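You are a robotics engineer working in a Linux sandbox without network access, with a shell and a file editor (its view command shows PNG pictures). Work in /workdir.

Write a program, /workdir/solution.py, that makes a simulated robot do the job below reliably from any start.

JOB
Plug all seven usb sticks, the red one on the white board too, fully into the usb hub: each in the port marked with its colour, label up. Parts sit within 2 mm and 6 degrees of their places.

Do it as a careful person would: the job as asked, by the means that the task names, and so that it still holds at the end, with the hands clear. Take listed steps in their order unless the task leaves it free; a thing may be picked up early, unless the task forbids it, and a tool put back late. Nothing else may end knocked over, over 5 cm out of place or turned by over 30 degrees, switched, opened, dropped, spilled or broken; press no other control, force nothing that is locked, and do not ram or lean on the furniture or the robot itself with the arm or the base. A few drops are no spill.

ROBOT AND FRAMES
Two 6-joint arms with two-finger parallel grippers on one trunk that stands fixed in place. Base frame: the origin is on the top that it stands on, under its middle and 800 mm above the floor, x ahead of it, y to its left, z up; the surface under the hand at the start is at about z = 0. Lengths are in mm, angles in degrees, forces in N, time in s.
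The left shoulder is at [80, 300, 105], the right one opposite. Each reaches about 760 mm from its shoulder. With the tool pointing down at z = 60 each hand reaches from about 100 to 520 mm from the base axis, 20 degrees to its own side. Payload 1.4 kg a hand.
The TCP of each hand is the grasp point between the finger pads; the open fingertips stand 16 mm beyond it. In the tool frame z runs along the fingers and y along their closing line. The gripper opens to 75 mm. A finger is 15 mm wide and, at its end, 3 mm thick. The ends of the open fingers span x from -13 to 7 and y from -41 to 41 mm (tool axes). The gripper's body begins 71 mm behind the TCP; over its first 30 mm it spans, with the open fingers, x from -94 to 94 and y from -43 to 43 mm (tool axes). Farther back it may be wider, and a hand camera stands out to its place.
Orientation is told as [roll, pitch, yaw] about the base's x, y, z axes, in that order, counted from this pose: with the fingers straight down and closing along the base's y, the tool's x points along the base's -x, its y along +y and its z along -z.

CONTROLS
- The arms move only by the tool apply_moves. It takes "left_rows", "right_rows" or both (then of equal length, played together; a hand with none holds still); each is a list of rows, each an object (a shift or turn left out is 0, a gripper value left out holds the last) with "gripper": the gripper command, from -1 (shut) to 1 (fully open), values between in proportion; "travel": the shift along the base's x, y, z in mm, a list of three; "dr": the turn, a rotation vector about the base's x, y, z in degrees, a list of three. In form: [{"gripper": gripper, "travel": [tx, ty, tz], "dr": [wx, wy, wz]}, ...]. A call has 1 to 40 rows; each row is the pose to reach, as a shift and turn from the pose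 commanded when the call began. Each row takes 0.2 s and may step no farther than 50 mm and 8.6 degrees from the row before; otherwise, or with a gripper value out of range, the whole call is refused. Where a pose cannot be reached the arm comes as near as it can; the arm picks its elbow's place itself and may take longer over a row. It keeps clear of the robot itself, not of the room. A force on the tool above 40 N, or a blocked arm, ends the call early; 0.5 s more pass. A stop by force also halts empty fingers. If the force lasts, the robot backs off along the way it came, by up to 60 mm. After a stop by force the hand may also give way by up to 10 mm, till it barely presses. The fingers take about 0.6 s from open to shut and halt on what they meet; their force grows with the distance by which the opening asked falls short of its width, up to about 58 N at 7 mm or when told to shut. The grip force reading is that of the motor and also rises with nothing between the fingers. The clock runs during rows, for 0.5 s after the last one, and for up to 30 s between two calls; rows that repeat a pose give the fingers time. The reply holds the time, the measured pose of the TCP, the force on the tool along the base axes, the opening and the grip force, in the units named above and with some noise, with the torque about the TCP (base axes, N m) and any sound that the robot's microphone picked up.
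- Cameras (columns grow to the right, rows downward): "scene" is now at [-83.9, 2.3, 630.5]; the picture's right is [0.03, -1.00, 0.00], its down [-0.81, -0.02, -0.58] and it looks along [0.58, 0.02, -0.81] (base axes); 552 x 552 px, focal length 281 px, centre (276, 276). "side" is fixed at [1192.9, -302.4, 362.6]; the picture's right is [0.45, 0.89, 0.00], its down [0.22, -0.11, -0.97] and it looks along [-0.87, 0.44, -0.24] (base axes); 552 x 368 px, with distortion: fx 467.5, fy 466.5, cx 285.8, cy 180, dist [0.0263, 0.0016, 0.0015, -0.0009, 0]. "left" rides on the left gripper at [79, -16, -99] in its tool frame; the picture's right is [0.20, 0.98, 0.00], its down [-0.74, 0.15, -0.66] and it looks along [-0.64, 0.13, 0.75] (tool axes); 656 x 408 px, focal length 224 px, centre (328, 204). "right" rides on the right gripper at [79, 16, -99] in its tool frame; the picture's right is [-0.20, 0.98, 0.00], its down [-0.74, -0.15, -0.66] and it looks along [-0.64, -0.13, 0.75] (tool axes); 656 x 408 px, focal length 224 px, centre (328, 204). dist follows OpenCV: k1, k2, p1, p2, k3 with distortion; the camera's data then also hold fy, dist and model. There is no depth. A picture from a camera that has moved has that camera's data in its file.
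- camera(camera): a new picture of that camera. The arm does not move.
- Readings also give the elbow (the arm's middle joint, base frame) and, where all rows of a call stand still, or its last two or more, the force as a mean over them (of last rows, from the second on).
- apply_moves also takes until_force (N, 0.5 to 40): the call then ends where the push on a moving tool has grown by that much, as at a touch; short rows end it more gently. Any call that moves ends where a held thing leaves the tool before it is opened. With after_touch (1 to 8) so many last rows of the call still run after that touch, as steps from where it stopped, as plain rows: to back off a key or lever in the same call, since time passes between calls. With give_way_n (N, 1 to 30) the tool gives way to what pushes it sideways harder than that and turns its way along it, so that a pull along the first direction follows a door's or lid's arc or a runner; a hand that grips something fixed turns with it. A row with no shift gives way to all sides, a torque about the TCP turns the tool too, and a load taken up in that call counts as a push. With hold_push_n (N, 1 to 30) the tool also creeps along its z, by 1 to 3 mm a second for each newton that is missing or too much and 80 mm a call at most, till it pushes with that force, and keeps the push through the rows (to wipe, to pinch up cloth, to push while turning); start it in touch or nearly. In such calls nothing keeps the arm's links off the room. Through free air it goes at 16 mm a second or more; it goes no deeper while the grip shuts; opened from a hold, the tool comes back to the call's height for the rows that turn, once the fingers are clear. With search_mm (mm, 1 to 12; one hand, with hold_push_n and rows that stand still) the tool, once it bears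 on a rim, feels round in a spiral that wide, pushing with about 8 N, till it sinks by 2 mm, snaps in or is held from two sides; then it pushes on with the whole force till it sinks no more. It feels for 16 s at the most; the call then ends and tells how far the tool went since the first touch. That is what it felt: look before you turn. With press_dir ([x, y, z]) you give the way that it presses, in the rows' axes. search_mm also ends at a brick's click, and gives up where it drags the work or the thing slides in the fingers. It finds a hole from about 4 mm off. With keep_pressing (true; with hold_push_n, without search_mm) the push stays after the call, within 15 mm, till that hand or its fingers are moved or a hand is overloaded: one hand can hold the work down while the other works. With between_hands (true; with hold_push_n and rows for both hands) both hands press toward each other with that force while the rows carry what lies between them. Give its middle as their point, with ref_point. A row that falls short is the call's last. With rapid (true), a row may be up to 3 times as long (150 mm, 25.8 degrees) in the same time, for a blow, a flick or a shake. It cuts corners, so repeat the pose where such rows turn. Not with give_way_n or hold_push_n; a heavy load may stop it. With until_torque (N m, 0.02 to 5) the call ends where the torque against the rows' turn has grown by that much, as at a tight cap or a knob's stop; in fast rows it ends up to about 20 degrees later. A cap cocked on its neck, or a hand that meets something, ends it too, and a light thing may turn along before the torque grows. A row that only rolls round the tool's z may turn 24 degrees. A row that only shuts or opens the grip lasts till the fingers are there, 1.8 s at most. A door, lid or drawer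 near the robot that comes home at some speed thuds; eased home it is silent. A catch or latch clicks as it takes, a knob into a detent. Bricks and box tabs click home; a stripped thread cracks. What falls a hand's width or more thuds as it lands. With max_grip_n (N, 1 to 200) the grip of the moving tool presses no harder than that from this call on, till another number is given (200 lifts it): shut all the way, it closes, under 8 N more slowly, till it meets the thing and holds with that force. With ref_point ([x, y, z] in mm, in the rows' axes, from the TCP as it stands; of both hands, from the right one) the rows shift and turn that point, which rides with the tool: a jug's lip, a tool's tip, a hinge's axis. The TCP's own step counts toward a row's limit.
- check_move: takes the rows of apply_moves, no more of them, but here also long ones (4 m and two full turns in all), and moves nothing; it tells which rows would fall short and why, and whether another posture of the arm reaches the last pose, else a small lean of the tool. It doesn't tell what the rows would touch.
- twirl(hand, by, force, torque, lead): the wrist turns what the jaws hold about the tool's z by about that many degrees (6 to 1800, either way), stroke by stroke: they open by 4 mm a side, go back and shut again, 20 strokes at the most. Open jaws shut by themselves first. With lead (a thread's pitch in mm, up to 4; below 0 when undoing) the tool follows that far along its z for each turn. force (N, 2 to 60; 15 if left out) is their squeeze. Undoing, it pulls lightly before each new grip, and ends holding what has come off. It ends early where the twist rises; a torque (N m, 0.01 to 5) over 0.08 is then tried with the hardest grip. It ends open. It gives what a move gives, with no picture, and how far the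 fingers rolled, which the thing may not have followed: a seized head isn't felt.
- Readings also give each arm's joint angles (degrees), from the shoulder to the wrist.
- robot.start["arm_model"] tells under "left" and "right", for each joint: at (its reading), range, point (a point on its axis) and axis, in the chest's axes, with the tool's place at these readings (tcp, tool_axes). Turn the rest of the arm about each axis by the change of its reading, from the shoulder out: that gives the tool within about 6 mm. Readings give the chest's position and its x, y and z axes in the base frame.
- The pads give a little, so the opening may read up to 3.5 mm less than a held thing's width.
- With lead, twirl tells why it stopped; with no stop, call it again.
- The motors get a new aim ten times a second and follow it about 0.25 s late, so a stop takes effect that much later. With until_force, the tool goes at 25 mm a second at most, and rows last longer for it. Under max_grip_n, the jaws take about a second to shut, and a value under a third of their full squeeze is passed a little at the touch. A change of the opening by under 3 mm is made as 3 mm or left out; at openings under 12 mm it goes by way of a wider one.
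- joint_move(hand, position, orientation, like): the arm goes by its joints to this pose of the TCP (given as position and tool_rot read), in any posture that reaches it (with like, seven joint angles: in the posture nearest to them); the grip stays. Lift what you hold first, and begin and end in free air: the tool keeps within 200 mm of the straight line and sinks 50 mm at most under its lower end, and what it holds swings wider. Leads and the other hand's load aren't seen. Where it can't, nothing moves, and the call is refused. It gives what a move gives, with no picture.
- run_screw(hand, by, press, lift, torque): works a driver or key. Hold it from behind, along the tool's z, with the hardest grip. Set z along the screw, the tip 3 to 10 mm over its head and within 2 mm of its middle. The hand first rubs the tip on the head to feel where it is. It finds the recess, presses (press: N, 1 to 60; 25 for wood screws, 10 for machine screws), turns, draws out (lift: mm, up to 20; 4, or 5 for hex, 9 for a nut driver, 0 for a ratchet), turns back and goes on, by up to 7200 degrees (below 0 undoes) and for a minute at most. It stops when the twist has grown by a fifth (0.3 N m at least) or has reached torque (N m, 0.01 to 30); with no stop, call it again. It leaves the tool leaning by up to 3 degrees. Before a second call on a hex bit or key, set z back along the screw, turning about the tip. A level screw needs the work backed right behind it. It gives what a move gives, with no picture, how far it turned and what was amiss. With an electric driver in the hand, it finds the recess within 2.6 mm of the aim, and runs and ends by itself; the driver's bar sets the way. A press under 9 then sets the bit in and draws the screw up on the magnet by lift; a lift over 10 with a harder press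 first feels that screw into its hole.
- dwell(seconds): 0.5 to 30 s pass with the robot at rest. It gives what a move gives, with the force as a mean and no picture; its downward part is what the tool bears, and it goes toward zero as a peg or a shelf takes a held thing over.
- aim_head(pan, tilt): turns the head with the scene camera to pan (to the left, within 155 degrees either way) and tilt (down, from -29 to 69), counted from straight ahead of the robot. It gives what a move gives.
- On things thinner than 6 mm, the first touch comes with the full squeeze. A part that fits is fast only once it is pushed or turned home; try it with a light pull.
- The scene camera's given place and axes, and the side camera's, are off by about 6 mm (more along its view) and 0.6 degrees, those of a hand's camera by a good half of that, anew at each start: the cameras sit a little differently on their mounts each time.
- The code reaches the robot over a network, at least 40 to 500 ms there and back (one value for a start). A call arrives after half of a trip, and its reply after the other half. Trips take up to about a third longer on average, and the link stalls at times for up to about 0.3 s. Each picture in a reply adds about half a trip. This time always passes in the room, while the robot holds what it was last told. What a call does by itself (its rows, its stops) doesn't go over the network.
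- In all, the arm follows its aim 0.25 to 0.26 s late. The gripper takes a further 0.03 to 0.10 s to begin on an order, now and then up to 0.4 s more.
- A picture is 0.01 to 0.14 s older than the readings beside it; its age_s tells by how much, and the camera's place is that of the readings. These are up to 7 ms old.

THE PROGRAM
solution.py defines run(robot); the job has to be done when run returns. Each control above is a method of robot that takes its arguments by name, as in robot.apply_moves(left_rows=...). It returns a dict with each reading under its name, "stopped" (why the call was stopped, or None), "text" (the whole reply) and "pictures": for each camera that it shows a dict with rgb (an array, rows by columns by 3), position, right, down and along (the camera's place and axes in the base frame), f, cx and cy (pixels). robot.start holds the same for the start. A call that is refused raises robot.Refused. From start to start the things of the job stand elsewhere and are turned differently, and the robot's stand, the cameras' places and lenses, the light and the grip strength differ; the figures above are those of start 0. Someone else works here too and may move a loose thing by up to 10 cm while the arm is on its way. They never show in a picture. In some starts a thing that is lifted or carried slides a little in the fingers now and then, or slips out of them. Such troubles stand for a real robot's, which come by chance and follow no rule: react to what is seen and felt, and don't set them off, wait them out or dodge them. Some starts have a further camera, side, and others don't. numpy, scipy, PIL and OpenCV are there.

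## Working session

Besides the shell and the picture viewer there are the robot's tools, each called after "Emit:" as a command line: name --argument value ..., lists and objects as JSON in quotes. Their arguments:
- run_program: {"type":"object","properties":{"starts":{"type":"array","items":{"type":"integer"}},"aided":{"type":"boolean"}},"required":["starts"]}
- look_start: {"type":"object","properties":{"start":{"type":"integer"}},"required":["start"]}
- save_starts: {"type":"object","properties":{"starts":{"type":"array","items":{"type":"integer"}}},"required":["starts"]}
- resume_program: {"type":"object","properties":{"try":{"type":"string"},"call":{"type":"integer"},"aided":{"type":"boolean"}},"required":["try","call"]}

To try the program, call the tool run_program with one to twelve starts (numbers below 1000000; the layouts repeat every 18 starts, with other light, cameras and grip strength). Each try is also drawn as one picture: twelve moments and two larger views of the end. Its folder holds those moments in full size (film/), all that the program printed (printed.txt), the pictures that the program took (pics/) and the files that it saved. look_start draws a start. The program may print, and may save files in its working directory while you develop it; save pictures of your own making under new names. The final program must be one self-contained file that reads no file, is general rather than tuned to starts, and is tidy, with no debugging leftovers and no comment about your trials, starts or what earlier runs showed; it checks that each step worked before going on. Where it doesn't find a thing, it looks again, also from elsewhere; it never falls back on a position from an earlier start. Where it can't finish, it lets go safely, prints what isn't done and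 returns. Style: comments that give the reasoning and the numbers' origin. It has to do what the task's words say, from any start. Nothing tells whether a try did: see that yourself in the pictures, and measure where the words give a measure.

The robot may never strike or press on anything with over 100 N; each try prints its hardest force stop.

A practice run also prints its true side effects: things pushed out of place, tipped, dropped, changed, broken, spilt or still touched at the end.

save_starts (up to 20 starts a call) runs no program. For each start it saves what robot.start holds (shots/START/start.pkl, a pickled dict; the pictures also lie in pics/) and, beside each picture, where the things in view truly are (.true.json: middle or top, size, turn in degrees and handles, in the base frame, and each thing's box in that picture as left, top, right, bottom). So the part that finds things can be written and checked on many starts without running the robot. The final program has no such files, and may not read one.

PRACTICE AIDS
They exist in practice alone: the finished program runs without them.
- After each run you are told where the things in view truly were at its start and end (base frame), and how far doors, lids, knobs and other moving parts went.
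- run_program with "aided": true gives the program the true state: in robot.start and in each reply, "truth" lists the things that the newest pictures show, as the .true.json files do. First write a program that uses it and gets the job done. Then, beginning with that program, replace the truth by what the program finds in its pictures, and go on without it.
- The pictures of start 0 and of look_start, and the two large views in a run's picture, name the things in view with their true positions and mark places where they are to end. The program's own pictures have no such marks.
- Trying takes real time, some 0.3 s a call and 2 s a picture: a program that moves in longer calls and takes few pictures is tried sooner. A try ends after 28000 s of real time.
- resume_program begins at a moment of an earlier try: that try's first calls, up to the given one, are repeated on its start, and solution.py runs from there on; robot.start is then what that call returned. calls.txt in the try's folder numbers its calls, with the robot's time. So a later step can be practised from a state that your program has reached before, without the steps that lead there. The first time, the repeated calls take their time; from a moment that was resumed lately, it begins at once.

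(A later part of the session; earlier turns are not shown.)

```bash
cd /workdir; sed -n 268,298p dev/p6.py; cat dev/e32.py; cat dev/rec.py; cat dev/n.sh; cat dev/ed.py
```

```text
                step = self.planner.plan_drag(guess, others, ready, self.label_sides[colour])
            else:
                step = self.planner.plan(guess, goal, others, ready) or self.planner.plan_drag(guess, others, ready)
            if step is None:
                raise Lost("there is no way to take it to its port")
            hand, grip = step[:2]
            over = back(guess @ grip.pose, 70)
            if (hand, grip) == ready and np.abs(gap(over, hand.pose)).max() < 20:
                return step
            hand.partner.park()
            try:
                hand.travel(over, grip.opening)
            except Trouble as trouble:  # DEV
                note("!! approach", colour, hand.side, grip.name, str(trouble)[:80])  # DEV
                self.planner.doubt(step[2], hand, grip)
                continue
            self.sticks[colour], ready = self.spot(hand, colour), (hand, grip)
            # Views from two postures disagree by a few mm, which must not change the plan to and fro.
            if np.abs(gap(self.sticks[colour], guess)).max() < 6 + 3 * attempt and goal == self.goal(colour) != "flat":
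                return step
        raise Trouble("it does not stay in one place")

    def feel_ground(self, hand, grip, S):
        """How much higher than thought a stick lies, from touching the ground beside it with some 4 N."""
        for press in (5, 11, 17):
            hand.glide(raised(S @ grip.pose, -press), 6)
            rise = (carry(hand.pose, TIP) - carry(S @ grip.pose, TIP))[2]
            note("  ground", press, round(rise, 1), "z", round(S[2, 3] + rise, 1), hand.force, quiet=True)  # DEV
            if rise > 2.5 - press:
                hand.follow(hand.line(raised(S @ grip.pose, rise + 3)))
                return rise
# dev: puts sticks on edge / on their backs, or drops the red one near the foot, to practise the recovery
FORCE = {}; DROP = {'on': False}
_goal, _turn, _enter = Job.goal, Job.turn_over, Job.enter
Job.goal = lambda self, colour: 'over' if colour in FORCE else _goal(self, colour)
def turn_over(self, hand, colour, grip):
    if FORCE.pop(colour, 2) == 2: return _turn(self, hand, colour, grip)
    S = self.sticks[colour]; self.doubt_side(colour); end = S @ grip.stroke
    hand.travel(raised(end @ inv(hand.held), 20)); hand.settle(raised(end @ inv(hand.held), 10)); self.set_down(hand, grip, raised(end, -1.5))
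Job.turn_over = turn_over
def enter(self, hand, colour, grip):
    if not DROP['on']: return _enter(self, hand, colour, grip)
    DROP['on'] = False; rng = DROP['rng']
    port = self.hub.pose @ self.hub.port(colour)
    hand.travel(raised(grip.at_port(port, -7 - rng.uniform(0, 5), rng.uniform(-10, 10)), rng.uniform(5, 50)) @ inv(hand.held))
    with contextlib.suppress(Trouble): hand.follow(hand.aim, 28)
    with contextlib.suppress(Trouble): hand.follow(hand.aim, 0)
    raise Trouble('DROP')
Job.enter = enter
def _run(self):
    self.measure_hub(); self.survey()
    for colour in COLOURS:
        if self.leads_for(colour): self.sticks[colour] = self.leads[colour].pop(0)
    rng = DROP['rng'] = np.random.default_rng(int(abs(REC.start['left_position'][0] * 977 + REC.start['right_position'][2] * 131)))
    face, y = (self.hub.pose @ self.hub.port('red'))[:2, 3]
    if y > 295: DROP['on'] = True; todo = ['red']
    elif face < 185: todo = ['red', 'white']; FORCE['white'] = int(rng.integers(1, 3))
    else:
        todo = ['white', 'green', 'black']; FORCE.update(zip(todo, map(int, rng.permutation([1, 1, 2]))))
    note('todo', todo, FORCE, quiet=True)
    for colour in todo: self.plug(colour)
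Job.run = _run


# dev only
import pickle, time
np.set_printoptions(suppress=True, linewidth=190)
REC = None
class Recorder:
    def __init__(self, robot):
        global REC
        REC = self
        self._r = robot; self.start = robot.start; self.Refused = robot.Refused; self.log = [('start', {}, robot.start)]
        self.spent = {}; self.n = {}; self.kept = []; self.lines = []; self.shots = 0; self.loud = 0; self.calls = 0; self.t = 0; self.truth = None; self.t0 = time.time()
    def __getattr__(self, name):
        f = getattr(self._r, name)
        def call(**k):
            t=time.time(); o = f(**k); self.spent[name]=self.spent.get(name,0)+time.time()-t; self.n[name]=self.n.get(name,0)+1; self.calls += name != 'check_move'; self.t = o.get('t', self.t)
            if name == 'camera': self.shots += 1; self.truth = o.get('truth')
            self.log.append((name, k, {**{a: b for a, b in o.items() if a != 'pictures'}, 'call': self.calls,
                                       'pictures': {c: {a: b for a, b in p.items() if a != 'rgb'} for c, p in o.get('pictures', {}).items()}}))
            return o
        return call
    def save(self):
        print('real', round(time.time() - self.t0), 'cpu', round(time.process_time()), 'sim', round(self.t), 'loud', self.loud)
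        pickle.dump(self.log, open('log.pkl', 'wb')); pickle.dump(self.kept, open('kept.pkl', 'wb')); open('notes.txt', 'w').write('\n'.join(self.lines) + '\n')
def note(*a, quiet=False):
    line = ' '.join(map(str, a)).replace('np.float64', '').replace('array', '')
    REC.lines.append('%4d %5.0f ' % (REC.calls, REC.t) + line)
    if not quiet:
        REC.loud += 1
        if REC.loud < 4: print(REC.calls, line[:100])
def keep(tag, view, **data):
    REC.kept.append(dict(data, tag=tag, call=view.call, truth=view.truth, pose=view.pose, f=view.f, centre=view.centre, hidden=cv2.imencode('.png', view.hidden)[1]))
_init = View.__init__
def _view(self, *a):
    _init(self, *a); self.call, self.truth = REC.calls, REC.truth
View.__init__ = _view
def rpy(T): return Rotation.from_matrix(T[:3, :3]).as_euler('xyz', degrees=True)
def show(T): return np.r_[T[:3, 3], rpy(T)].round(2)
#!/bin/sh
# n.sh run from to [exclude regex]
awk -v a=$2 -v b=$3 '$1>=a && $1<=b' $(ls -d /workdir/runs/$1 /workdir/runs/$1_* 2>/dev/null | head -1)/notes.txt | grep -v -E "${4:-^$}" | sed 's/  */ /g; s/(\[ */[/g; s/\])/]/g' | awk '/ blocked /{s=s" "$4":"substr($5,1,1)$6$7$8;next}{if(s)print " BLOCKED",s;s="";print}' | cut -c1-${W:-190}
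import re
def sub(path, old, new, count=1):
    path=path if '/' in path else f'/workdir/dev/{path}.py'
    s=open(path).read()
    assert s.count(old)>=1, (path, old[:60])
    assert count!=1 or s.count(old)==1, ('many', path, old[:60])
    open(path,'w').write(s.replace(old,new))
def between(path, first, last, new):
    path=path if '/' in path else f'/workdir/dev/{path}.py'
    s=open(path).read()
    assert s.count(first)==1,(path,first,s.count(first))
    a=s.index(first); b=s.index(last,a) if last else len(s)
    open(path,'w').write(s[:a]+new+s[b:])
```

```bash
cd /workdir; cat dev/p3.py
```

```text
# ---------------------------------------------------------------------------- the sticks

def arc(x, y, half_x, half_y, first, last):
    angles = np.radians(np.linspace(first, last, 9))
    return np.c_[x + half_x * np.cos(angles), y + half_y * np.sin(angles)]


# The pen strokes of the white stick's label, in the stick's frame. That stick has the table's
# colour, so its lettering is most of what there is to see.
LETTERS = (arc(-9.75, 0, 2.25, 2.1, -130, 130), arc(-15.15, 0, 2.3, 2.1, 0, 360),
           np.r_[[(-19.05, 2.1), (-19.05, -2.1)], arc(-20.5, -0.9, 1.9, 1.2, 270, 90), [(-19.05, 0.3)]],
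           np.array([(-24.0, -2.1), (-25.55, 0.3), (-25.55, 2.1), (-25.55, 0.3), (-27.1, -2.1)]))
STROKES = np.concatenate([np.stack([line[:-1], line[1:]], 1) for line in LETTERS])
# A stick that has fallen may show the camera its underside, may stand on a long edge, or both.
# Its kind is its colour with these endings; its pose is told as if it lay the right way up.
UNDERSIDE, ON_EDGE = " underside", " on edge"
PLUG_TIP = frame((PLUG_LENGTH, 0, 0))


def paper_of(colour):
    return np.array((1, 0.97, 0.75) if colour == "red" else (1, 1, 1))


def stick_corners(margin=0.0):
    return np.array([(x, y, z) for x in (-BODY_LENGTH - margin, PLUG_LENGTH + margin)
                     for y in (-BODY_HALF_WIDTH - margin, BODY_HALF_WIDTH + margin)
                     for z in (-BODY_HALF_HEIGHT, BODY_HALF_HEIGHT)])


def on_axis(port, depth):
    """The pose of a stick that is in line with a port, its tip at some depth."""
    return port @ frame((depth - PLUG_LENGTH, 0, 0))


def stick_at(middle, yaw):
    return frame(middle, yaw=yaw) @ frame((-STICK_MIDDLE, 0, 0))


def middle_of(S):
    return carry(S, (STICK_MIDDLE, 0, 0))


def on_edge(S, roll):
    return S @ frame((0, 0, EDGE_RISE / 2), roll=roll)


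class StickDrawing:
    """How much of each pixel the parts of a stick cover, for its pose T in the camera's frame."""

    def __init__(self, T, rays, kind, blur):
        side = np.sign(inv(T)[1, 3])
        T = on_edge(T, -90 * side) if ON_EDGE in kind else T
        self.level = on_plane(T, rays, 2, 0)
        self.rise = on_plane(T, rays, 2, 1) - self.level
        self.colour = colour = kind.split()[0]
        top, low = BODY_HALF_HEIGHT, PLUG_HALF_HEIGHT
        top_edge, plug_top = self.body_edge(top), self.plug_edge(low)
        upper = np.minimum(top_edge, self.body_edge(low))
        plug = np.minimum(plug_top, np.minimum(self.plug_edge(0), self.plug_edge(-low)))
        if ON_EDGE in kind:
            # From straight above, only the narrow sides of body and plug are left to see.
            for y in (8, 0):
                x, _, z = np.moveaxis(on_plane(T, rays, 1, -side * y), -1, 0)
                upper = np.minimum(upper, rounded_box(x + BODY_LENGTH / 2 - y / 4, z, BODY_LENGTH / 2 - y / 4, top, 2))
                plug = np.minimum(plug, rounded_box(x - PLUG_LENGTH / 2, z, PLUG_LENGTH / 2, low, 0.3))
        whole = np.minimum(upper, np.minimum(self.body_edge(-0.6), self.body_edge(-3.3)))
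        self.outline = np.minimum(whole, plug)
        # The body's upper half hides the plug, and the plug hides the body's lower half.
        upper, plug = cover(upper, blur), cover(plug, blur)
        self.plug, self.plug_top = plug * (1 - upper), cover(plug_top, blur) * (1 - upper)
        self.body = upper + (cover(whole, blur) - upper) * (1 - plug)
        self.ground = 1 - self.body - self.plug
        self.top = cover(top_edge + 0.1, blur)
        # The picture's blur in mm, along and across the stick.
        self.smear = [blur * np.median(np.hypot(*np.gradient(c[::2, ::2]))) / 2 for c in self.at(0)]
        x, y = self.at(low)
        self.windows = self.spot(x - 7.4, np.abs(y) - 3.0, 0.85, 0.93) * (1 - upper)
        self.x, self.y = x, y = self.at(top)
        self.hole = self.spot(x + 39.35, y - (-3.0 if UNDERSIDE in kind else 3.0), 1.0, 1.0)
        self.unknown, self.text = np.zeros(x.shape, bool), np.zeros(x.shape)
        if UNDERSIDE in kind:
            self.label = self.windows = np.zeros(x.shape)
            return
        if colour == "red":
            # Its label is a blank pad, 1.1 mm thick.
            pad = [rounded_box(a + 8.1, b, 7.75, 6.9, 1.0) for a, b in ((x, y), self.at(top + 1.1))]
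            self.label = cover(np.minimum(*pad), blur)
            return
        self.label = cover(rounded_box(x - LABEL_X, y, 13.3, 6.8, 1.2), blur)
        self.text = 0.4 * self.spot(x - LABEL_X, y, 9.7, 2.6)
        if colour != "white":
            self.unknown = rounded_box(x - LABEL_X, y, 11.5, 4.8, 2.0) < 0
        elif np.mean(self.smear) < 1.3:
            self.text = 0.85 * self.lettering()

    def at(self, z):
        return np.moveaxis((self.level + self.rise * z)[..., :2], -1, 0)

    def body_edge(self, z):
        x, y = self.at(z)
        half = BODY_LENGTH / 2
        return rounded_box(x + half, y, half, BODY_HALF_WIDTH, np.where(x < -half, 7.8, 2.4))

    def plug_edge(self, z):
        x, y = self.at(z)
        return rounded_box(x - PLUG_LENGTH / 2 + 1, y, PLUG_LENGTH / 2 + 1, PLUG_HALF_WIDTH, 0.3)

    def spot(self, x, y, half_x, half_y):
        """A rectangle that may be smaller than the blur."""
        return band(x, half_x, self.smear[0]) * band(y, half_y, self.smear[1])

    def lettering(self):
        smear = np.mean(self.smear)
        near = rounded_box(self.x - LABEL_X, self.y, 10.5, 2.7, 0) < 3 * smear
        points = np.c_[self.x[near], self.y[near]][:, None] - STROKES[:, 0]
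        way = STROKES[:, 1] - STROKES[:, 0]
        share = np.clip((points * way).sum(-1) / (way ** 2).sum(-1), 0, 1)
        ink = np.zeros(near.shape)
        ink[near] = band(np.linalg.norm(points - share[..., None] * way, axis=-1).min(1), 0.45, smear)
        return ink

    def layers(self):
        """The stick's parts, with shading that changes round its sides and on the ground by them."""
        u, v = (self.x - STICK_MIDDLE) / 30, self.y / 15
        sides = self.body - self.top
        shadow = self.ground * np.exp(-np.maximum(self.outline, 0) / 2)
        return np.stack([self.top, self.top * u, self.label, self.text, self.hole, self.plug, self.plug_top,
                         self.windows, *(part * k for part in (sides, shadow) for k in (1, u, v))], -1)

    def template(self, sigma):
        """The stick's usual contrast on a grey ground (a label's brightness is 1), and weights.

        The metal plug may mirror a lamp or the dark room, so it counts for little.
        """
        tint = np.array(TINT[self.colour])
        shadow = 0.3 * np.exp(-np.maximum(self.outline, 0) / 2.5)
        image = (0.6 * self.body + 0.4 * self.top - 0.7 * self.hole)[..., None] * tint
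        image += self.label[..., None] * (paper_of(self.colour) - tint)
        greys = 0.85 * self.ground * (1 - shadow) - self.text + 0.6 * self.plug - 0.5 * self.windows
        weights = (self.outline < 4) * np.where(self.at(0)[0] < -0.5, 1, 0.15 if self.colour == "white" else 1)
        return (contrast(170 * np.maximum(image + greys[..., None], 0), np.ones(weights.shape), sigma),
                weights.astype(np.float32))


def spot_sticks(view, kind, centre, reach):
    """The likeliest poses of a stick within reach mm of centre and level with it.

    The picture is laid onto the plane of the stick's top, where only the heading is open.
    """
    camera = view.pose[:3, 3] - centre
    step = float(np.clip(np.linalg.norm(camera) / view.f * 1.3, 1.5, 2.6))
    half = int(38 / step)
    x_range, y_range = (centre[k] + np.array([-1, 1]) * (reach + half * step) for k in (0, 1))
    image, valid = view.flatten(centre[2] + BODY_HALF_HEIGHT, x_range, y_range, step)
    if valid.mean() < 0.05:
        return []
    image = contrast(image, valid, 7 / step)
    grid = np.arange(-half, half + 1) * step
    rays = np.dstack([*np.meshgrid(grid, grid, indexing="ij"), np.full((len(grid),) * 2, BODY_HALF_HEIGHT)]) - camera
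    yaws = np.arange(0, 360, 15)
    scores = [likeness(image, valid, *StickDrawing(stick_at(-camera, yaw), rays, kind, 0.9).template(7 / step))
              for yaw in yaws]
    scores, best = np.max(scores, 0), yaws[np.argmax(scores, 0)]
    rows, columns = np.nonzero((scores == cv2.dilate(scores, np.ones((half, half)))) & (scores > 0.3))
    peaks = sorted(zip(rows, columns), key=lambda at: -scores[at])[:3]
    return [stick_at(centre + (i * step - reach, j * step - reach, 0), best[i, j]) for i, j in peaks]


def match_stick(view, T, kind, radius, close=False):
    """The best likeness of a drawn stick within radius pixels of T, and the pose there.

    From close by the pattern on its top is enough, so shadows and background can be left out.
    """
    box = view.box_round(view.project(T, stick_corners(9)))
    if box is None or T[2, 3] < 40:
        return 0.0, T
    drawing, close = StickDrawing(T, view.rays(box), kind, 0.9), close and kind in COLOURS
    sigma = 1.5 if close else min(5 * view.f / T[2, 3], 6)
    template, weights = drawing.template(sigma)
    if close:
        top = (drawing.body_edge(BODY_HALF_HEIGHT) < -1) & ~drawing.unknown
        weights = top * np.where(cut(view.hidden, box), 0.2, 1).astype(np.float32)
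    wide = np.array(box) + (0, 0, 2 * radius, 2 * radius)
    image, valid = (cut(cv2.copyMakeBorder(a, *[radius] * 4, cv2.BORDER_CONSTANT), wide)
                    for a in (view.rgb, 1 - view.hidden))
    image = contrast(cv2.GaussianBlur(image, (0, 0), 0.6), valid, sigma)
    _, score, _, at = cv2.minMaxLoc(likeness(image, valid, template, weights))
    return score, frame((*((np.array(at) - radius) / view.f * T[2, 3]), 0)) @ T


def at_known_distance(T, spread):
    """The stiffness for a stick at T that may move within spread, but not along the line of sight.

    One picture tells that distance only to some millimetres, and mostly too short.
    """
    middle = np.array([STICK_MIDDLE, 0, 0])
    sight = middle - inv(T)[:3, 3]
    sight /= np.linalg.norm(sight)
    return within(spread, np.r_[sight, np.radians(np.cross(middle, sight))])


def along_sight(S, camera, normal, distance):
    """The stick S, slid along the line of sight till it has moved by distance along normal."""
    sight = middle_of(S) - camera
    return frame(sight * distance / (sight @ normal)) @ S


def fit_stick(view, T, kind, stiffness, prior=None):
    """Fits a stick whose pose T is good to about two pixels, first in a blurred picture.

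    Returns the pose in the camera's frame, how dark the lettering is (0 to about 1; on the underside,
    the lanyard's hole) and the misfit, or None if too little of the stick is in sight.
    """
    prior = T if prior is None else prior
    for blur in (1.6, 0.9):
        box = view.box_round(view.project(T, stick_corners(6)))
        if box is None:
            return None
        rays = view.rays(box)
        drawing = StickDrawing(T, rays, kind, blur)
        mask = (drawing.outline < 1.5 + blur) & ~drawing.unknown
        seen = mask & (cut(view.hidden, box) == 0)
        if seen.sum() < max(60, 0.4 * mask.sum()):
            return None
        image = cv2.GaussianBlur(view.rgb, (0, 0), np.sqrt(blur ** 2 - BLUR ** 2))
        patch = (high_pass(cut(image, box), seen, 2 + blur)[seen],
                 lambda P: high_pass(StickDrawing(P, rays, kind, blur).layers(), seen, 2 + blur)[seen])
        T, _, [(paint, misfit)] = match_layers([patch], T, stiffness, prior, 6)
    return T, -paint[4 if UNDERSIDE in kind else 3].mean() / cut(image, box)[seen].mean(), misfit


def colour_of(view, T, guess):
    """The colour of the stick at T, from the hue of its body against that of its label, if that shows."""
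    if guess not in COLOURS:
        return guess
    box = view.box_round(view.project(T, stick_corners(4)))
    drawing = StickDrawing(T, view.rays(box), guess, 1.0)
    seen = (drawing.outline < 2) & ~drawing.unknown & (cut(view.hidden, box) == 0)
    layers = np.stack([drawing.top - drawing.label, drawing.label, drawing.body - drawing.top, drawing.text,
                       drawing.plug, drawing.ground], -1)[seen]
    body, label = np.linalg.solve(layers.T @ layers + 0.01 * np.eye(6), layers.T @ cut(view.rgb, box)[seen])[:2]
    # The share of red, green and blue light that the body swallows; blur thins all three alike.
    swallowed = 1 - body / np.maximum(label / paper_of(guess), 1)
    if np.linalg.norm(swallowed) < 0.4:
        return "white"
    usual = {colour: 1 - np.array(tint) for colour, tint in TINT.items() if colour != "white"}
    return max(usual, key=lambda colour: usual[colour] @ swallowed / np.linalg.norm(usual[colour]))


def find_sticks(view, kind, centre, reach):
    """Likeness and rough pose of the things round centre that look like this stick, best first."""
    found = []
    for S in spot_sticks(view, kind, np.array(centre, float), reach):
        guesses = [inv(view.pose) @ stick_at(middle_of(S), heading(S) + turn) for turn in (-6, 0, 6, 174, 180, 186)]
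        score, T = max((match_stick(view, T, kind, 4) for T in guesses), key=lambda match: match[0])
        if score > 0.4:
            found.append((score - 0.25 * (colour_of(view, T, kind) != kind), view.pose @ T))
    return sorted(found, key=lambda entry: -entry[0])
```

```bash
cd /workdir; cat dev/p4.py
```

```text
# ---------------------------------------------------------------------------- the arms

# What is unknown about an arm, as mean and spread: six joint offsets (degrees), the camera's
# shift (mm) and turn on its mount, and how far shoulder, elbow and wrist bend (degrees per N m).
ERROR_MEAN = np.r_[np.zeros(12), 0.05, 0.4, 1.2]
ERROR_SPREAD = np.r_[np.full(6, 2.5), 3.5, 3.5, 7.0, np.full(3, 0.35), 0.1, 0.2, 0.4]
# Friction leaves each joint about this many degrees short of its aim. Shaking the aims by as
# much frees the joints; with these signs their effects at the fingertips nearly cancel.
SHAKE = np.array([0.17, 0.3, -0.3, 0.4, 0.2, 0.2])
WIGGLE = np.outer((3, -2.2, 1.6, -1.1, 0.6, 0), SHAKE)
# Degrees by which each joint yields to a N m, in its servo and its gears together.
YIELD = np.array([0.8, 0.8, 0.8, 5.9, 5.9, 5.9])
# At this height of the TCP, fingers and stick pass 20 mm over the pins that stand behind the hub.
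CARRY_HEIGHT = 92.0


class Trouble(Exception):
    """A step did not work."""


def thinned(path, count):
    return path[np.linspace(0, len(path) - 1, min(len(path), count)).astype(int)]


class Hand:
    """One arm. All poses are true ones: readings are corrected by the arm's error model.

    A path is an array of joint readings to aim at, one after the other. The robot is commanded
    to each aim plus a small trim that makes up for the sag at the present place.
    """

    def __init__(self, robot, side):
        self.robot, self.side = robot, side
        self.outward = 1 if side == "left" else -1
        self.chain = Chain(robot.start["arm_model"][side], np.array(robot.start["chest position"]))
        self.errors = ERROR_MEAN.copy()
        self.read(robot.start)
        self.start_afresh()
        self.mount = inv(self.chain.forward(self.q)[0]) @ camera_pose(robot.start["pictures"][side])
        self.held = self.width = self.partner = self.known_way = None

    def read(self, reply):
        # The pose reading is steadier than the joints' own.
        reading = tool_frame(reply[self.side + "_position"], *reply[self.side + "_tool_rot"])
        joints = np.array(reply[self.side + "_joint angles"])[self.chain.used]
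        self.q = self.chain.solve(reading, joints, margin=-5)[0]
        self.opening = reply[self.side + "_grip_width"]
        self.force = np.array(reply[self.side + "_force"])  # DEV

    def start_afresh(self):
        """Counts on from where the arm is, as the robot does after a stop."""
        self.aim = self.command = self.q
        self.trim = np.zeros(6)

    def bend(self, q, errors=None):
        errors = self.errors if errors is None else errors
        return errors[:6] + self.chain.weight_torques(q) * np.r_[0, errors[12:15], errors[14], 0]

    def true_pose(self, q, errors=None):
        return self.chain.forward(q + self.bend(q, errors))[0]

    @property
    def pose(self):
        return self.true_pose(self.q)

    def camera_in_tool(self, errors=None):
        return self.mount @ nudge((self.errors if errors is None else errors)[6:12])

    def joints_for(self, T, near=None):
        """The joint readings that bring the tool nearest to T, and the miss."""
        return self.chain.solve(T, self.chain.first_guess(T) if near is None else near, self.bend, margin=2.0)

    def at_station(self, bearing, radius, height, pitch=-5.0, turn=0.0):
        """A tool pose told from the arm's foot; bearing and turn count outward."""
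        return (frame((*self.chain.foot, 0), yaw=self.outward * bearing)
                @ tool_frame((radius, 0, height), 0, pitch, self.outward * turn))

    def look(self):
        view = View(self.robot.camera(camera=self.side)["pictures"][self.side], self.pose @ self.camera_in_tool())
        tool = inv(self.camera_in_tool())
        for part in (*fingers(BLADE, self.opening), *fingers(SHANK, self.opening)):
            view.hide(tool, part, 2)
        # The gripper's body fills the picture behind the fingers' roots.
        view.hide(tool, [(x, y, -62) for x in (10, -94) for y in (-50, 50)], 3)
        return view

    def line(self, T, step=30.0, start=None):
        """The path along a straight line to T, in steps of at most step mm."""
        start = self.aim if start is None else start
        first = self.true_pose(start)
        way = gap(T, first)
        count = int(max(np.linalg.norm(way[:3]) / step, np.linalg.norm(way[3:]) / 7)) + 1
        return self.joints_for(np.array([moved(first, way * k / count) for k in range(1, count + 1)]), start)[0]

    def swing(self, start, end):
        """The path by the joints between two postures, lifted where it would dip."""
        share = np.linspace(0, 1, int(np.abs(end - start).max() / 6) + 2)[1:, None]
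        path = start + share * (end - start)
        poses = self.true_pose(path)
        heights = self.true_pose(np.array([start, end]))[:, 2, 3]
        poses[:, 2, 3] = np.maximum(poses[:, 2, 3], min(heights.max(), CARRY_HEIGHT) * 4 * (share * (1 - share))[:, 0]
                                    + heights.min() * (1 - 2 * share[:, 0]) ** 2)
        return self.joints_for(poses, path)[0]

    def ways_up(self, q):
        """Pairs of paths, up from the posture q and on to where the arm can swing round freely."""
        T = self.true_pose(q)
        # That is at middle reach and well away from the trunk, which stands 100 degrees inward.
        bearing = self.outward * self.chain.axes[0, 2] * q[0]
        is_free = bearing > -46 and 200 < np.linalg.norm(T[:2, 3] - self.chain.foot) < 440
        free = np.r_[self.joints_for(self.at_station(max(bearing, -45), 330, CARRY_HEIGHT + 15))[0][:5], q[5]]
        # Close to its own foot the arm cannot rise so high; there it is enough to clear the hub.
        for rise in sorted({max(0.0, height - T[2, 3]) for height in (CARRY_HEIGHT, HUB_SIZE[2] + 24)}, reverse=True):
            for top in (raised(T, rise), back(T, rise / max(0.7, -T[2, 2])))[:1 + (rise > 5)]:
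                up = np.vstack([q, self.line(top, start=q)])
                yield up, up[-1:] if is_free else np.vstack([up[-1], self.swing(up[-1], free)])

    def way_out(self):
        """The first of the ways up that the robot can follow from here, or else what it can of the last."""
        if self.known_way is None or self.known_way[0] is not self.aim:
            for path in map(np.vstack, self.ways_up(self.aim)):
                reached = self.reaches(path)
                if reached[1:].all():
                    break
            if not reached[1:].all(): note("   ?? no clean way out", self.side, reached * 1)  # DEV
            reached[-1] = True
            self.known_way = self.aim, path[reached]
        return self.known_way[1]

    def route(self, T, then=()):
        """Paths over everything on the table and down to T, or None if the robot cannot follow any.

        The path then must also be in reach from there.
        """
        goal, miss = self.joints_for(T)
        if miss > 15:
            return None
        out = self.way_out()
        for up, aside in self.ways_up(goal):
            across = self.swing(out[-1], aside[-1])
            # The robot checks 40 rows at a time, so the parts in the air are thinned.
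            ending = np.vstack([thinned(aside[::-1], 14), up[::-1], *then])
            reached = self.reaches(np.vstack([thinned(np.vstack([out, across]), 38 - len(ending)), ending]))[-len(ending):]
            if reached.all():
                return np.vstack([out, across, aside[::-1]]), up[::-1]
            if not reached[-1 - len(then):].all():
                break
        return None

    def rows(self, path):
        start, poses = self.chain.forward(self.command)[0], self.chain.forward(path)[0]
        steps = [gap(T, start) for T in poses]
        # A turn past 180 degrees must be told as such, not as a smaller one the other way round.
        for last, step in zip(steps, steps[1:]):
            if np.linalg.norm(step[3:] - last[3:]) > 180:
                step[3:] *= 1 - 360 / np.linalg.norm(step[3:])
        return [{"travel": step[:3].tolist(), "dr": step[3:].tolist()} for step in steps]

    def reaches(self, path):
        """Asks the robot which rows of a path it reaches without meeting itself."""
        try:
            text = self.robot.check_move(**{self.side + "_rows": self.rows(path)})["text"]
        except self.robot.Refused:
            return np.zeros(len(path), bool)
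        short = re.search(r"fall short: row ([\d, ]+)", text)
        return ~np.isin(np.arange(len(path)) + 1, [int(k) for k in short[1].split(",")] if short else [])

    def follow(self, path, opening=None, **options):
        """Plays a path, in rows that keep well within the robot's 50 mm and 8.6 degrees."""
        path, commands = np.atleast_2d(path), [self.command]
        for q in path + self.trim:
            poses = self.chain.forward(np.linspace(commands[-1], q, 5))[0]
            steps = np.array([gap(b, a) for a, b in zip(poses, poses[1:])])
            effort = (np.linalg.norm(steps.reshape(4, 2, 3), axis=2) / (45, 7.5)).max()
            commands += list(np.linspace(commands[-1], q, int(4 * effort) + 2)[1:])
        commands = np.array(commands[1:])
        while len(commands):
            rows = self.rows(commands[:40])
            # Rotation vectors are ambiguous near half a turn, so a call ends well before that.
            count = next((k for k, row in enumerate(rows) if np.linalg.norm(row["dr"]) > 110), len(rows))
            if opening is not None:
                rows[0]["gripper"] = float(np.clip(opening / 37.5 - 1, -1, 1))
            reply = self.robot.apply_moves(**{self.side + "_rows": rows[:count]}, **options)
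            self.read(reply)
            if "out of reach" in reply["text"] or "leant" in reply["text"]: note("   ??", self.side, [l[:130] for l in reply["text"].split("\n") if "out of reach" in l or "leant" in l], quiet="leant" not in reply["text"])  # DEV
            if reply["stopped"]:
                self.start_afresh()
                raise Trouble(reply["stopped"])
            short = re.search(r"out of reach.*?row (\d+).*?short by ([\d.]+) mm", reply["text"])
            if short and float(short[2]) <= 6:
                # The call ends at that row, and the robot counts on from as far as it got on the way there.
                ends = np.vstack([self.command, commands])[int(short[1]) - 1:][:2]
                length = np.linalg.norm(np.diff(self.chain.forward(ends)[0][:, :3, 3], axis=0))
                self.command = ends[1] + (ends[0] - ends[1]) * float(short[2]) / max(length, float(short[2]), 0.1)
                self.aim = self.command - self.trim
                return
            if "out of reach" in reply["text"]:
                self.start_afresh()
                return
            self.command, commands = commands[count - 1], commands[count:]
        self.aim = path[-1]

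    def creep(self, path):
        """Plays a path nearby without the rows that are out of reach, as such a row would end it."""
        reached = np.concatenate([self.reaches(part + self.trim) for part in np.array_split(path, len(path) // 40 + 1)])
        if not reached.all(): note("   dropped rows", np.nonzero(~reached)[0], "of", len(path), quiet=True)  # DEV
        if reached.any():
            self.follow(path[reached])

    def travel(self, T, opening=None):
        paths = self.route(T)
        if paths is None:
            raise Trouble("there is no way for the arm")
        over, down = paths
        self.trim = np.zeros(6)
        self.follow(np.vstack([over, over[-1] + WIGGLE]), opening)
        # Up here the arm is free, so it stands where it is commanded.
        self.start_afresh()
        off = gap(self.true_pose(over[-1]), self.pose)  # DEV
        if np.abs(off).max() > 4: note("   ?? off", self.side, off.round(1), quiet=np.abs(off).max() < 12)  # DEV
        if np.abs(gap(self.true_pose(over[-1]), self.pose)).max() > 25:
            raise Trouble("the arm was held up on its way")
        if np.abs(down - self.q).max() > 1.5:
            self.follow(down)

    def glide(self, T, step):
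        """Goes straight to T and works the joints through their friction there."""
        path = self.line(T, step)
        self.creep(np.vstack([path[:-1], path[-1] + WIGGLE]))

    def settle(self, T, step=15.0, tolerance=1.2):
        """Goes to T through free air and trims what is left, up to the width of the joints' friction."""
        for _ in range(3):
            self.glide(T, step)
            self.trim = np.clip(self.trim + 0.7 * (self.aim - self.q), -0.6, 0.6)
            miss = np.linalg.norm(gap(T, self.pose)[:3])
            if miss < tolerance:
                return
        # At full stretch, friction alone can leave the hand 6 mm off.
        if miss > 9:
            raise Trouble("the hand does not get to its place")

    def lead(self, q, point, force):
        """How far the aims must lead the joints q to exert a force on a point, the tool staying as it is."""
        _, points, axes = self.chain.forward(q + self.bend(q))
        return YIELD * (axes * np.cross(point - points, force[..., None, :])).sum(-1) / 1000

    def close(self, limits):
        for limit in limits:
            self.follow(self.aim, 0, max_grip_n=limit)

    def open(self, opening):
        self.held = None
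        for _ in range(3):
            # The call may be stopped as the stick leaves the fingers.
            with contextlib.suppress(Trouble):
                self.follow(self.aim, opening)
            if self.opening > opening - 5:
                return

    def park(self):
        """Goes out to the arm's own side, clear of the other arm; tells whether it had to move."""
        T = self.at_station(20, 330, 130)
        away = np.linalg.norm(gap(T, self.pose)[:3]) > 30
        if away:
            self.travel(T)
        return away


def fit_fingers(view, T, opening):
    """The tool's pose in the camera's frame, from the fingertips' outlines; T is good to 6 mm."""
    prior = T
    for blur in (5.0, 2.5, 1.2, 0.8):
        image = cv2.GaussianBlur(view.rgb, (0, 0), np.sqrt(blur ** 2 - BLUR ** 2))
        patches = []
        for blade in fingers(BLADE, opening):
            tip = view.project(T, blade[:4]).mean(0)
            uv = np.round(tip).astype(int) + np.mgrid[-22:23, -22:15].reshape(2, -1).T

            def inside(P, uv=uv, blade=blade):
                corners = view.project(P, blade)
                corners = corners[cv2.convexHull(corners.astype(np.float32), returnPoints=False)[:, 0]]
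                normals = (np.roll(corners, -1, 0) - corners)[:, ::-1] * (-1, 1)
                normals /= np.linalg.norm(normals, axis=1, keepdims=True)
                return (uv @ normals.T - (corners * normals).sum(1)).min(1)

            near = np.abs(inside(T)) < 3 + 2.5 * blur
            a, b = ((uv - tip) / 20).T

            def draw(P, near=near, a=a, b=b, inside=inside):
                free = ndtr(-inside(P) / blur)
                return np.stack([np.ones(len(a)), free, free * a, free * b, free * a * a, free * b * b], -1)[near]

            patches.append((image[uv[near, 1], uv[near, 0]], draw))
        T = match_layers(patches, T, within((6, 6, 6, 0.01, 0.01, 0.01)), prior, 5)[0]
    return T


class HubSurvey:
    """The hub's pose and both arms' errors, fitted together to what the hand cameras see."""

    def __init__(self, hands, pose, order):
        self.hands, self.order, self.marks = hands, order, hub_marks(order)
        self.place = np.r_[pose[:2, 3], heading(pose)]
        # The scene camera's own error is about 10 mm and a degree on the table.
        self.mean = np.r_[ERROR_MEAN, ERROR_MEAN, self.place]
        self.spread = np.r_[ERROR_SPREAD, ERROR_SPREAD, 10, 10, 1.0]
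        self.sightings = {hand: [] for hand in hands}
        self.fingertips = {}

    @property
    def pose(self):
        return frame((*self.place[:2], 0), yaw=self.place[2])

    @property
    def corners(self):
        return carry(self.pose, [(x, y * HUB_SIZE[1], z) for x in (0, HUB_SIZE[0]) for y in (-0.5, 0.5)
                                 for z in (0, HUB_SIZE[2])])

    def is_under(self, S):
        x, y, _ = carry(inv(self.pose), middle_of(S))
        return -5 < x < HUB_SIZE[0] + 5 and abs(y) < HUB_SIZE[1] / 2 + 5

    def port(self, colour):
        return frame((0, port_y(colour, self.order), PORT_Z))

    def sight(self, hand, view):
        """Fits the hub in a hand's picture and learns from it."""
        guess, known = inv(view.pose) @ self.pose, len(self.sightings[hand])
        # An arm's first guess can be more than a port off, so the neighbouring places compete.
        shifts = [0] if known else np.arange(-3, 4) * 0.7 * PORT_PITCH
        fits = [fit_hub(view, guess @ frame((0, y, 0)), self.marks, 50 if known < 2 else 25) for y in shifts]
        fits = [fit_hub(view, fit[0], self.marks, 8) for fit in sorted(filter(None, fits), key=lambda f: -f[2])[:2]]
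        fit = max(filter(None, fits), key=lambda f: f[2], default=None)
        note("   hub", hand.side, [f and round(f[2], 2) for f in fits], quiet=True)  # DEV
        if fit is None or fit[2] < (0.8 if known else 1.6):
            return
        # The error model itself is good to about 0.5 mm and 0.1 degrees.
        scatter = np.linalg.inv(fit[1] + 1e-3 * np.eye(6)) + np.diag(np.repeat((0.5, 0.1), 3) ** 2)
        self.sightings[hand].append((hand.q, fit[0], np.linalg.cholesky(np.linalg.inv(scatter)).T))
        self.adjust()

    def learn_fingers(self, hand, views):
        """The fingers stay put in the pictures, so in the mean of them all they stand out alone."""
        mean = copy.copy(views[0])
        mean.rgb = np.mean([view.rgb for view in views], 0)
        self.fingertips[hand] = carry(fit_fingers(mean, inv(hand.camera_in_tool()), hand.opening), TIP)
        self.adjust()

    def adjust(self):
        def misses(x):
            hub, out = frame((*x[-3:-1], 0), yaw=x[-1]), [(x - self.mean) / self.spread]
            for hand, errors in zip(self.hands, np.split(x[:-3], 2)):
                camera = hand.camera_in_tool(errors)
                if hand in self.fingertips:
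                    out.append((carry(camera, self.fingertips[hand]) - TIP) / 0.4)
                tools = hand.true_pose(np.reshape([q for q, _, _ in self.sightings[hand]], (-1, 6)), errors)
                out += [weight @ offset(inv(tool @ camera @ T) @ hub)
                        for tool, (_, T, weight) in zip(tools, self.sightings[hand])]
            return np.concatenate(out)

        x = np.r_[self.hands[0].errors, self.hands[1].errors, self.place]
        fit = least_squares(misses, x, x_scale=self.spread, loss="soft_l1", f_scale=4, max_nfev=12, ftol=1e-3)
        (self.hands[0].errors, self.hands[1].errors), self.place = np.split(fit.x[:-3], 2), fit.x[-3:]
        self.cost = fit.cost  # DEV

    def calibrate(self, hand):
        """Looks at the hub with the wrist turned every way, which tells the joints' errors apart."""
        side, views = hand.outward, []
        for x, y, z, roll, pitch, yaw in ((-20, 0, 115, 0, -10, 0), (-20, 0, 95, 0, -25, -35), (-10, -20, 90, 0, -20, 30),
                                          (-10, 0, 95, -20, -5, 0), (-10, 0, 95, 20, -5, -10), (-25, 60, 85, 0, -20, 0),
                                          (-25, -60, 85, 0, -25, -20)):
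            # The middle of the views is 210 mm inward of the arm's foot, or at the hub's end.
            y = np.clip(hand.chain.foot[1] - side * 210 - self.place[1], -130, 130) + side * y
            try:
                hand.travel(self.pose @ tool_frame((x, y, z), side * roll, pitch, side * yaw))
            except Trouble as e:
                note("   cal skipped", hand.side, y, e)  # DEV
                continue
            views.append(hand.look())
            self.sight(hand, views[-1])
        if len(self.sightings[hand]) >= 3:
            self.learn_fingers(hand, views)
        note("cal", hand.side, len(self.sightings[hand]), hand.errors.round(1), self.place.round(1), round(self.cost), quiet=True)  # DEV
        hand.park()
        return hand in self.fingertips
```

```bash
cd /workdir; ls runs | grep 030; W=170 dev/n.sh 030_start183 0 9999 'hub |cal |leads|blocked|ground|inspect|load|depth|touch|swept|pushed|grasp| set ' | head -90
```

```text
030_start175
030_start183
030_start184
030_start189
030_start191
030_start193
030_start199
030_start212
030_start217
030_start218
 61 193 todo ['white', 'green', 'black'] {'white': 1, 'green': 2, 'black': 1}
 61 193 plan [('right', (0, -8, 0), [-119.0, 60.0], ('right', (-90, 28, 0), 'over')]
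 64 230 spot white 0.73 [ 323. -128. 3.] 45 ((0.66), (0.38), 'white', 0.7)
 64 230 white right (0, -8, 0) to 2
 81 261 plan [('right', (-90, 28, 0), 'over')]
 83 268 white right (-90, 28, 0) to over
 100 311 plan [('left', (0, -8, 0), 'white')]
 102 318 spot white underside on edge 0.63 [392. 4. 3.] 0 ((-0.3), (0.58), 'white underside on edge', 0.63)
 102 318 spot white underside on edge 0.63 [274. -29. 6.] 90 None
 102 318 spot white on edge 0.6 [395. 3. 3.] -180 ((0.06), (0.56), 'white on edge', 0.55)
 102 318 spot white underside 0.56 [407. 23. 2.] 174 ((-0.47), (0.74), 'white underside', 0.55)
 102 318 spot white on edge 0.54 [267. -30. 5.] 105 ((-0.22), (0.67), 'white on edge', 0.55)
 102 318 !! lost white it is not where it seemed to be
 103 332 plan [('right', (-90, -36, 0), [-144.0, -150.0], ('left', (0, -8, 0), 'white')]
 106 338 spot white 0.63 [ 715. -230. 4.] 84 ((0.14), (0.34), 'white', 0.59)
 106 338 spot white 0.61 [ 664. -165. 4.] 90 ((0.07), (0.56), 'white', 0.5)
 106 338 spot white on edge 0.77 [ 761. -297. 6.] -30 ((0.35), (0.45), 'white on edge', 0.79)
 106 338 drag right ('poke', -20, 300, 45, 0) [-0. 25. 0.] [60. 60. 60.]
 109 355 spot white 0.57 [ 846. -424. 10.] 84 ((0.05), (0.52), 'white', 0.57)
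 109 355 spot white 0.55 [ 774. -405. 8.] -39 ((1.92), (0.7), 'white', 0.51)
 109 355 !! lost white there is no way to take it to its port
 110 369 drag left ('poke', -4, 180, 25, 0) [-60. 0. 0.] [ 1. 31. 60.]
 113 379 spot white 0.53 [283. 224. 50.] 90 ((1.02), (0.77), 'white', 0.46)
 113 379 !! lost white it is not where it seemed to be
 142 464 plan [('right', (180, -8, 0), [-154.0, -90.0], ('left', (0, -8, 0), 'white')]
 144 494 spot white 0.55 [ 326. -365. 3.] -90 ((0.02), (0.55), 'white', 0.09)
 144 494 !! lost white it is not where it seemed to be
 144 494 plan [('right', (180, -8, 0), [-154.0, -90.0], ('left', (0, -8, 0), 'white')]
 146 500 !! lost white it is not where it seemed to be
 146 500 plan [('left', (0, -8, 0), 'white')]
 150 513 !! lost white it is not where it seemed to be
 179 600 drag left ('poke', -4, 180, 25, 0) [-60. 0. 0.] [ 1. 31. 60.]
 183 641 spot white underside on edge 0.69 [393. 111. 0.] 0 ((0.35), (0.35), 'white underside on edge', 0.68)
 183 641 spot white on edge 0.63 [395. 111. -0.] 0 ((-0.07), (0.28), 'white on edge', 0.64)
 183 641 spot white on edge 0.63 [361. 111. 0.] 180 None
 183 641 spot white underside on edge 0.59 [327. 170. 47.] 180 ((0.05), (0.7), 'white underside on edge', 0.6)
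 183 641 spot white underside 0.56 [329. 268. 49.] 84 ((0.03), (0.66), 'white underside', 0.57)
 183 641 spot white on edge 0.55 [327. 170. 47.] 180 ((-0.05), (0.7), 'white on edge', 0.55)
 183 641 !! lost white it is not where it seemed to be
 183 641 plan [('right', (180, -8, 0), [-154.0, -90.0], ('left', (0, -8, 0), 'white')]
 187 661 spot white 0.53 [ 326. -366. 3.] 90 ((0.01), (0.57), 'white', 0.06)
 187 661 spot white underside 0.62 [ 325. -374. 5.] -90 ((-0.0), (0.61), 'white underside', 0.62)
 187 661 !! lost white it is not where it seemed to be
 187 661 plan [('left', (0, -8, 0), 'white')]
 191 679 spot white 0.62 [562. 276. 16.] 81 None
 191 679 spot white underside on edge 0.66 [638. 254. 14.] -9 ((0.1), (0.34), 'white underside on edge', 0.66)
 191 679 spot white underside on edge 0.66 [505. 350. 17.] -99 ((-0.08), (0.49), 'white underside on edge', 0.54)
 191 679 spot white on edge 0.65 [506. 359. 16.] -99 ((-0.06), (0.49), 'white on edge', 0.55)
 191 679 spot white underside 0.56 [534. 448. 15.] -99 ((-0.0), (0.6), 'white underside', 0.51)
 191 679 spot white on edge 0.53 [625. 258. 15.] 165 ((0.02), (0.32), 'white on edge', 0.51)
 191 679 !! lost white it is not where it seemed to be
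 220 770 drag left ('poke', -4, 180, 25, 0) [-60. 0. 0.] [ 1. 31. 60.]
 224 811 spot white 0.52 [282. 223. 50.] 90 ((1.0), (0.78), 'white', 0.43)
 224 811 spot white underside on edge 0.71 [392. 109. -1.] 0 ((0.78), (0.33), 'white underside on edge', 0.71)
 224 811 drag left ('poke', -20, 60, 0, -8) [13. 21. 0.] [-16. -16. -16.]
 227 827 spot white 0.62 [418. 113. 4.] 0 ((0.01), (0.54), 'white', 0.27)
 227 827 spot white 0.54 [458. 55. 3.] -90 ((0.01), (0.72), 'white', 0.17)
 227 827 spot white 0.59 [294. 199. 50.] -90 ((1.07), (0.74), 'white', 0.38)
 227 827 spot white underside 0.66 [418. 113. 4.] 0 ((0.04), (0.55), 'white underside', 0.67)
 227 827 spot white underside on edge 0.61 [501. 139. -0.] 90 ((-0.02), (0.67), 'white underside on edge', 0.63)
 227 827 spot white on edge 0.59 [501. 139. -0.] 90 ((-0.05), (0.67), 'white on edge', 0.59)
 227 827 !! lost white it is not where it seemed to be
 227 827 plan [('right', (0, -8, 0), [-119.0, 60.0], ('right', (-90, 28, 0), 'over')]
 232 854 spot green 0.78 [ 462. -132. 4.] 129 ((1.06), (0.28), 'green', 0.68)
 232 854 green right (0, -8, 0) to 2
 250 891 plan [('right', (-90, 28, 0), 'over')]
 252 899 !! lost green it is not where it seemed to be
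 252 899 plan [('right', (0, -8, 0), [-119.0, 60.0], ('right', (-90, 28, 0), 'over')]
 256 940 !! lost green it is not where it seemed to be
 285 1030 plan [('left', (-90, -36, 0), [-59.0, 120.0], ('left', (-90, 28, 0), 'over')]
 288 1068 spot green underside 0.52 [590. 7. 17.] -90 ((0.19), (0.49), 'green underside', 0.51)
 288 1068 !! lost green it is not where it seemed to be
 288 1068 plan [('left', (180, -8, 0), [-59.0, 120.0], ('left', (-90, 28, 0), 'over')]
 291 1078 !! lost green it is not where it seemed to be
 291 1078 plan [('right', (0, -8, 0), [-119.0, 60.0], ('right', (-90, 28, 0), 'over')]
 294 1091 !! lost green it is not where it seemed to be
 322 1177 plan [('right', (180, 27, 0, -16), [-89.0, 120.0], ('left', (-90, 28, 0), 'over')]
 325 1218 spot green underside on edge 0.61 [ 610. -213. 5.] 84 ((-0.0), (0.67), 'green underside on edge', 0.62)
 325 1218 plan [('right', (-90, -28, 0), [-119.0, 60.0], ('right', (-90, 28, 0), 'over')]
 329 1233 spot green underside on edge 0.53 [ 674. -272. 7.] -6 ((0.22), (0.46), 'green underside on edge', 0.56)
 329 1233 !! lost green it is not where it seemed to be
 329 1233 plan [('right', (0, -28, 0), [-119.0, 60.0], ('right', (-90, 28, 0), 'over')]
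 332 1244 spot green on edge 0.58 [ 614. -301. 7.] 0 ((1.35), (0.47), 'green on edge', 0.59)
 332 1244 spot green underside on edge 0.56 [ 617. -302. 4.] 0 ((-0.45), (0.47), 'green underside on edge', 0.59)
 332 1244 spot green underside 0.55 [ 602. -292. 5.] -90 ((0.07), (0.32), 'green underside', 0.54)
 332 1244 !! lost green it is not where it seemed to be
 332 1244 plan [('right', (90, -28, 0), [-119.0, 60.0], ('right', (-90, 28, 0), 'over')]
 335 1254 !! lost green it is not where it seemed to be
 363 1340 plan [('right', (0, -8, 0), [-119.0, 60.0], ('right', (-90, 28, 0), 'over')]
 365 1376 !! lost green it is not where it seemed to be
```

```bash
cd /workdir; cat dev/lib.py; cat /tmp/t33.py; sed -n 1,110p dev/p2.py
```

```text
import os;os.environ.setdefault('OPENBLAS_NUM_THREADS','1')
import pickle,sys,json,glob,time
for _p in sorted(glob.glob('/workdir/dev/p[0-9].py')):exec(compile(open(_p).read(),_p,'exec'))
np.set_printoptions(suppress=True,linewidth=190)
def rpy(T):return Rotation.from_matrix(T[:3,:3]).as_euler('xyz',degrees=True)
def show(T):return np.r_[T[:3,3],rpy(T)].round(1)
def note(*a,quiet=False):
    if "blocked" not in a[0]:print(*a)
def keep(*a,**k):pass
exec(open('/workdir/dev/ov.py').read())
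exec(open('/workdir/dev/lib.py').read())
import sys
run=sys.argv[1];calls=list(map(int,sys.argv[2:]))
o=[]
for V in kept(run,calls=calls):
    T=V.fit[0] if getattr(V,'fit',None) else inv(V.pose)@V.S
    o.append(overlay(V,T,V.colour,half=(70,55),sc=2 if len(calls)>6 else 3))
    t=near_truth(V,V.pose@T)
    print(V.call,V.tag,middle_of(V.pose@T).round(1),rpy(V.pose@T).round(),t and (t['centre'],t['yaw'],t.get('tilt')))
sheet(o,4 if len(calls)>6 else 3)
# ---------------------------------------------------------------------------- pictures

BLUR = 0.6  # px; the width of an edge in a sharp picture
HUE_GAIN = 2.2


def camera_pose(picture):
    T = frame(picture["position"])
    axes = np.c_[picture["right"], picture["down"], picture["along"]]
    T[:3, :3] = Rotation.from_matrix(axes).as_matrix()
    return T


class View:
    """A picture, the pose of its camera and the pixels that the gripper covers."""

    def __init__(self, picture, pose):
        self.rgb = np.asarray(picture["rgb"], np.float32)
        self.f = picture["f"]
        self.centre = np.array([picture["cx"], picture["cy"]]) - 0.5
        self.pose = pose
        self.hidden = np.zeros(self.rgb.shape[:2], np.uint8)

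    def project(self, T, points):
        """Pixels of points in a frame whose pose in the camera's frame is T."""
        q = carry(T, points)
        return q[..., :2] / np.maximum(q[..., 2:], 5.0) * self.f + self.centre

    def pixels(self, points):
        return self.project(inv(self.pose), points)

    def rays(self, box):
        u, v = np.meshgrid(np.arange(box[0], box[2]), np.arange(box[1], box[3]))
        return np.stack([(u - self.centre[0]) / self.f, (v - self.centre[1]) / self.f,
                         np.ones(u.shape)], -1)

    def box_round(self, uv, margin=0):
        """The box round some pixels, cut to the picture, or None if little of it is left."""
        low = np.maximum(np.floor(uv.min(0)) - margin, 0).astype(int)
        high = np.minimum(np.ceil(uv.max(0)) + margin + 1, self.hidden.shape[::-1]).astype(int)
        return (*low, *high) if (high - low).min() > 4 else None

    def hide(self, T, corners, margin):
        """Marks the pixels of a convex body, as far as it is in front of the camera."""
        corners = np.asarray(corners, float)
        points = np.linspace(corners[:, None], corners, 12).reshape(-1, 3)
        points = points[carry(T, points)[:, 2] > 5]
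        if len(points):
            hull = cv2.convexHull(np.round(self.project(T, points)).astype(np.int32))
            cv2.fillConvexPoly(self.hidden, hull, 1)
            cv2.polylines(self.hidden, [hull], True, 1, 2 * margin)

    def without(self, bodies, margin):
        """The view with some bodies hidden, each given by its corners in the base frame."""
        view = copy.copy(self)
        view.hidden = self.hidden.copy()
        for corners in bodies:
            view.hide(inv(self.pose), corners, margin)
        return view

    def flatten(self, z, x_range, y_range, step):
        """The picture laid onto a level plane (rows along x), and where that is valid."""
        x, y = np.meshgrid(np.arange(*x_range, step), np.arange(*y_range, step), indexing="ij")
        uv = self.pixels(np.stack([x, y, np.full(x.shape, z)], -1)).astype(np.float32)
        image = cv2.remap(self.rgb, uv, None, cv2.INTER_LINEAR, borderMode=cv2.BORDER_REPLICATE)
        return image, cv2.remap(1 - self.hidden, uv, None, cv2.INTER_NEAREST) > 0


def cut(image, box):
    return image[box[1]:box[3], box[0]:box[2]]


def on_plane(T, rays, axis, level):
    """Where rays meet a plane of the frame whose pose in the camera's frame is T."""
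    back = inv(T)
    d = rays @ back[:3, :3].T
    reach = (level - back[axis, 3]) / np.where(np.abs(d[..., axis]) < 1e-4, 1e-4, d[..., axis])
    return back[:3, 3] + d * np.abs(reach)[..., None]


def cover(distance, blur):
    """How much of each pixel a shape covers, given the signed distance from its outline."""
    slope = np.hypot(*np.gradient(distance))
    return ndtr(-distance / (np.maximum(slope, 1e-3) * blur))


def band(x, half, blur):
    return ndtr((half - x) / blur) - ndtr((-half - x) / blur)


def rounded_box(x, y, half_x, half_y, radius):
    qx, qy = np.abs(x) - half_x + radius, np.abs(y) - half_y + radius
    return np.hypot(np.maximum(qx, 0), np.maximum(qy, 0)) + np.minimum(np.maximum(qx, qy), 0) - radius


def high_pass(image, mask, sigma):
    """The image less its local mean over the mask: shading and soft shadows drop out."""
    weight = mask.astype(np.float32)[..., None]
    sums = cv2.GaussianBlur(np.dstack([image * weight, weight]), (0, 0), sigma)
    return (image - sums[..., :-1] / (sums[..., -1:] + 1e-6)) * weight


def contrast(image, mask, sigma):
    """Local colour ratios, which are the same in light and in shade; hue counts more than brightness."""
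    logs = np.log(np.asarray(image, np.float32) + 25)
    return high_pass(HUE_GAIN * logs - (HUE_GAIN - 1) * logs.mean(-1, keepdims=True), mask, sigma)


def likeness(image, mask, template, weights):
    """How like the template each place of the image is: 1 for the same, 0 for unrelated.
```

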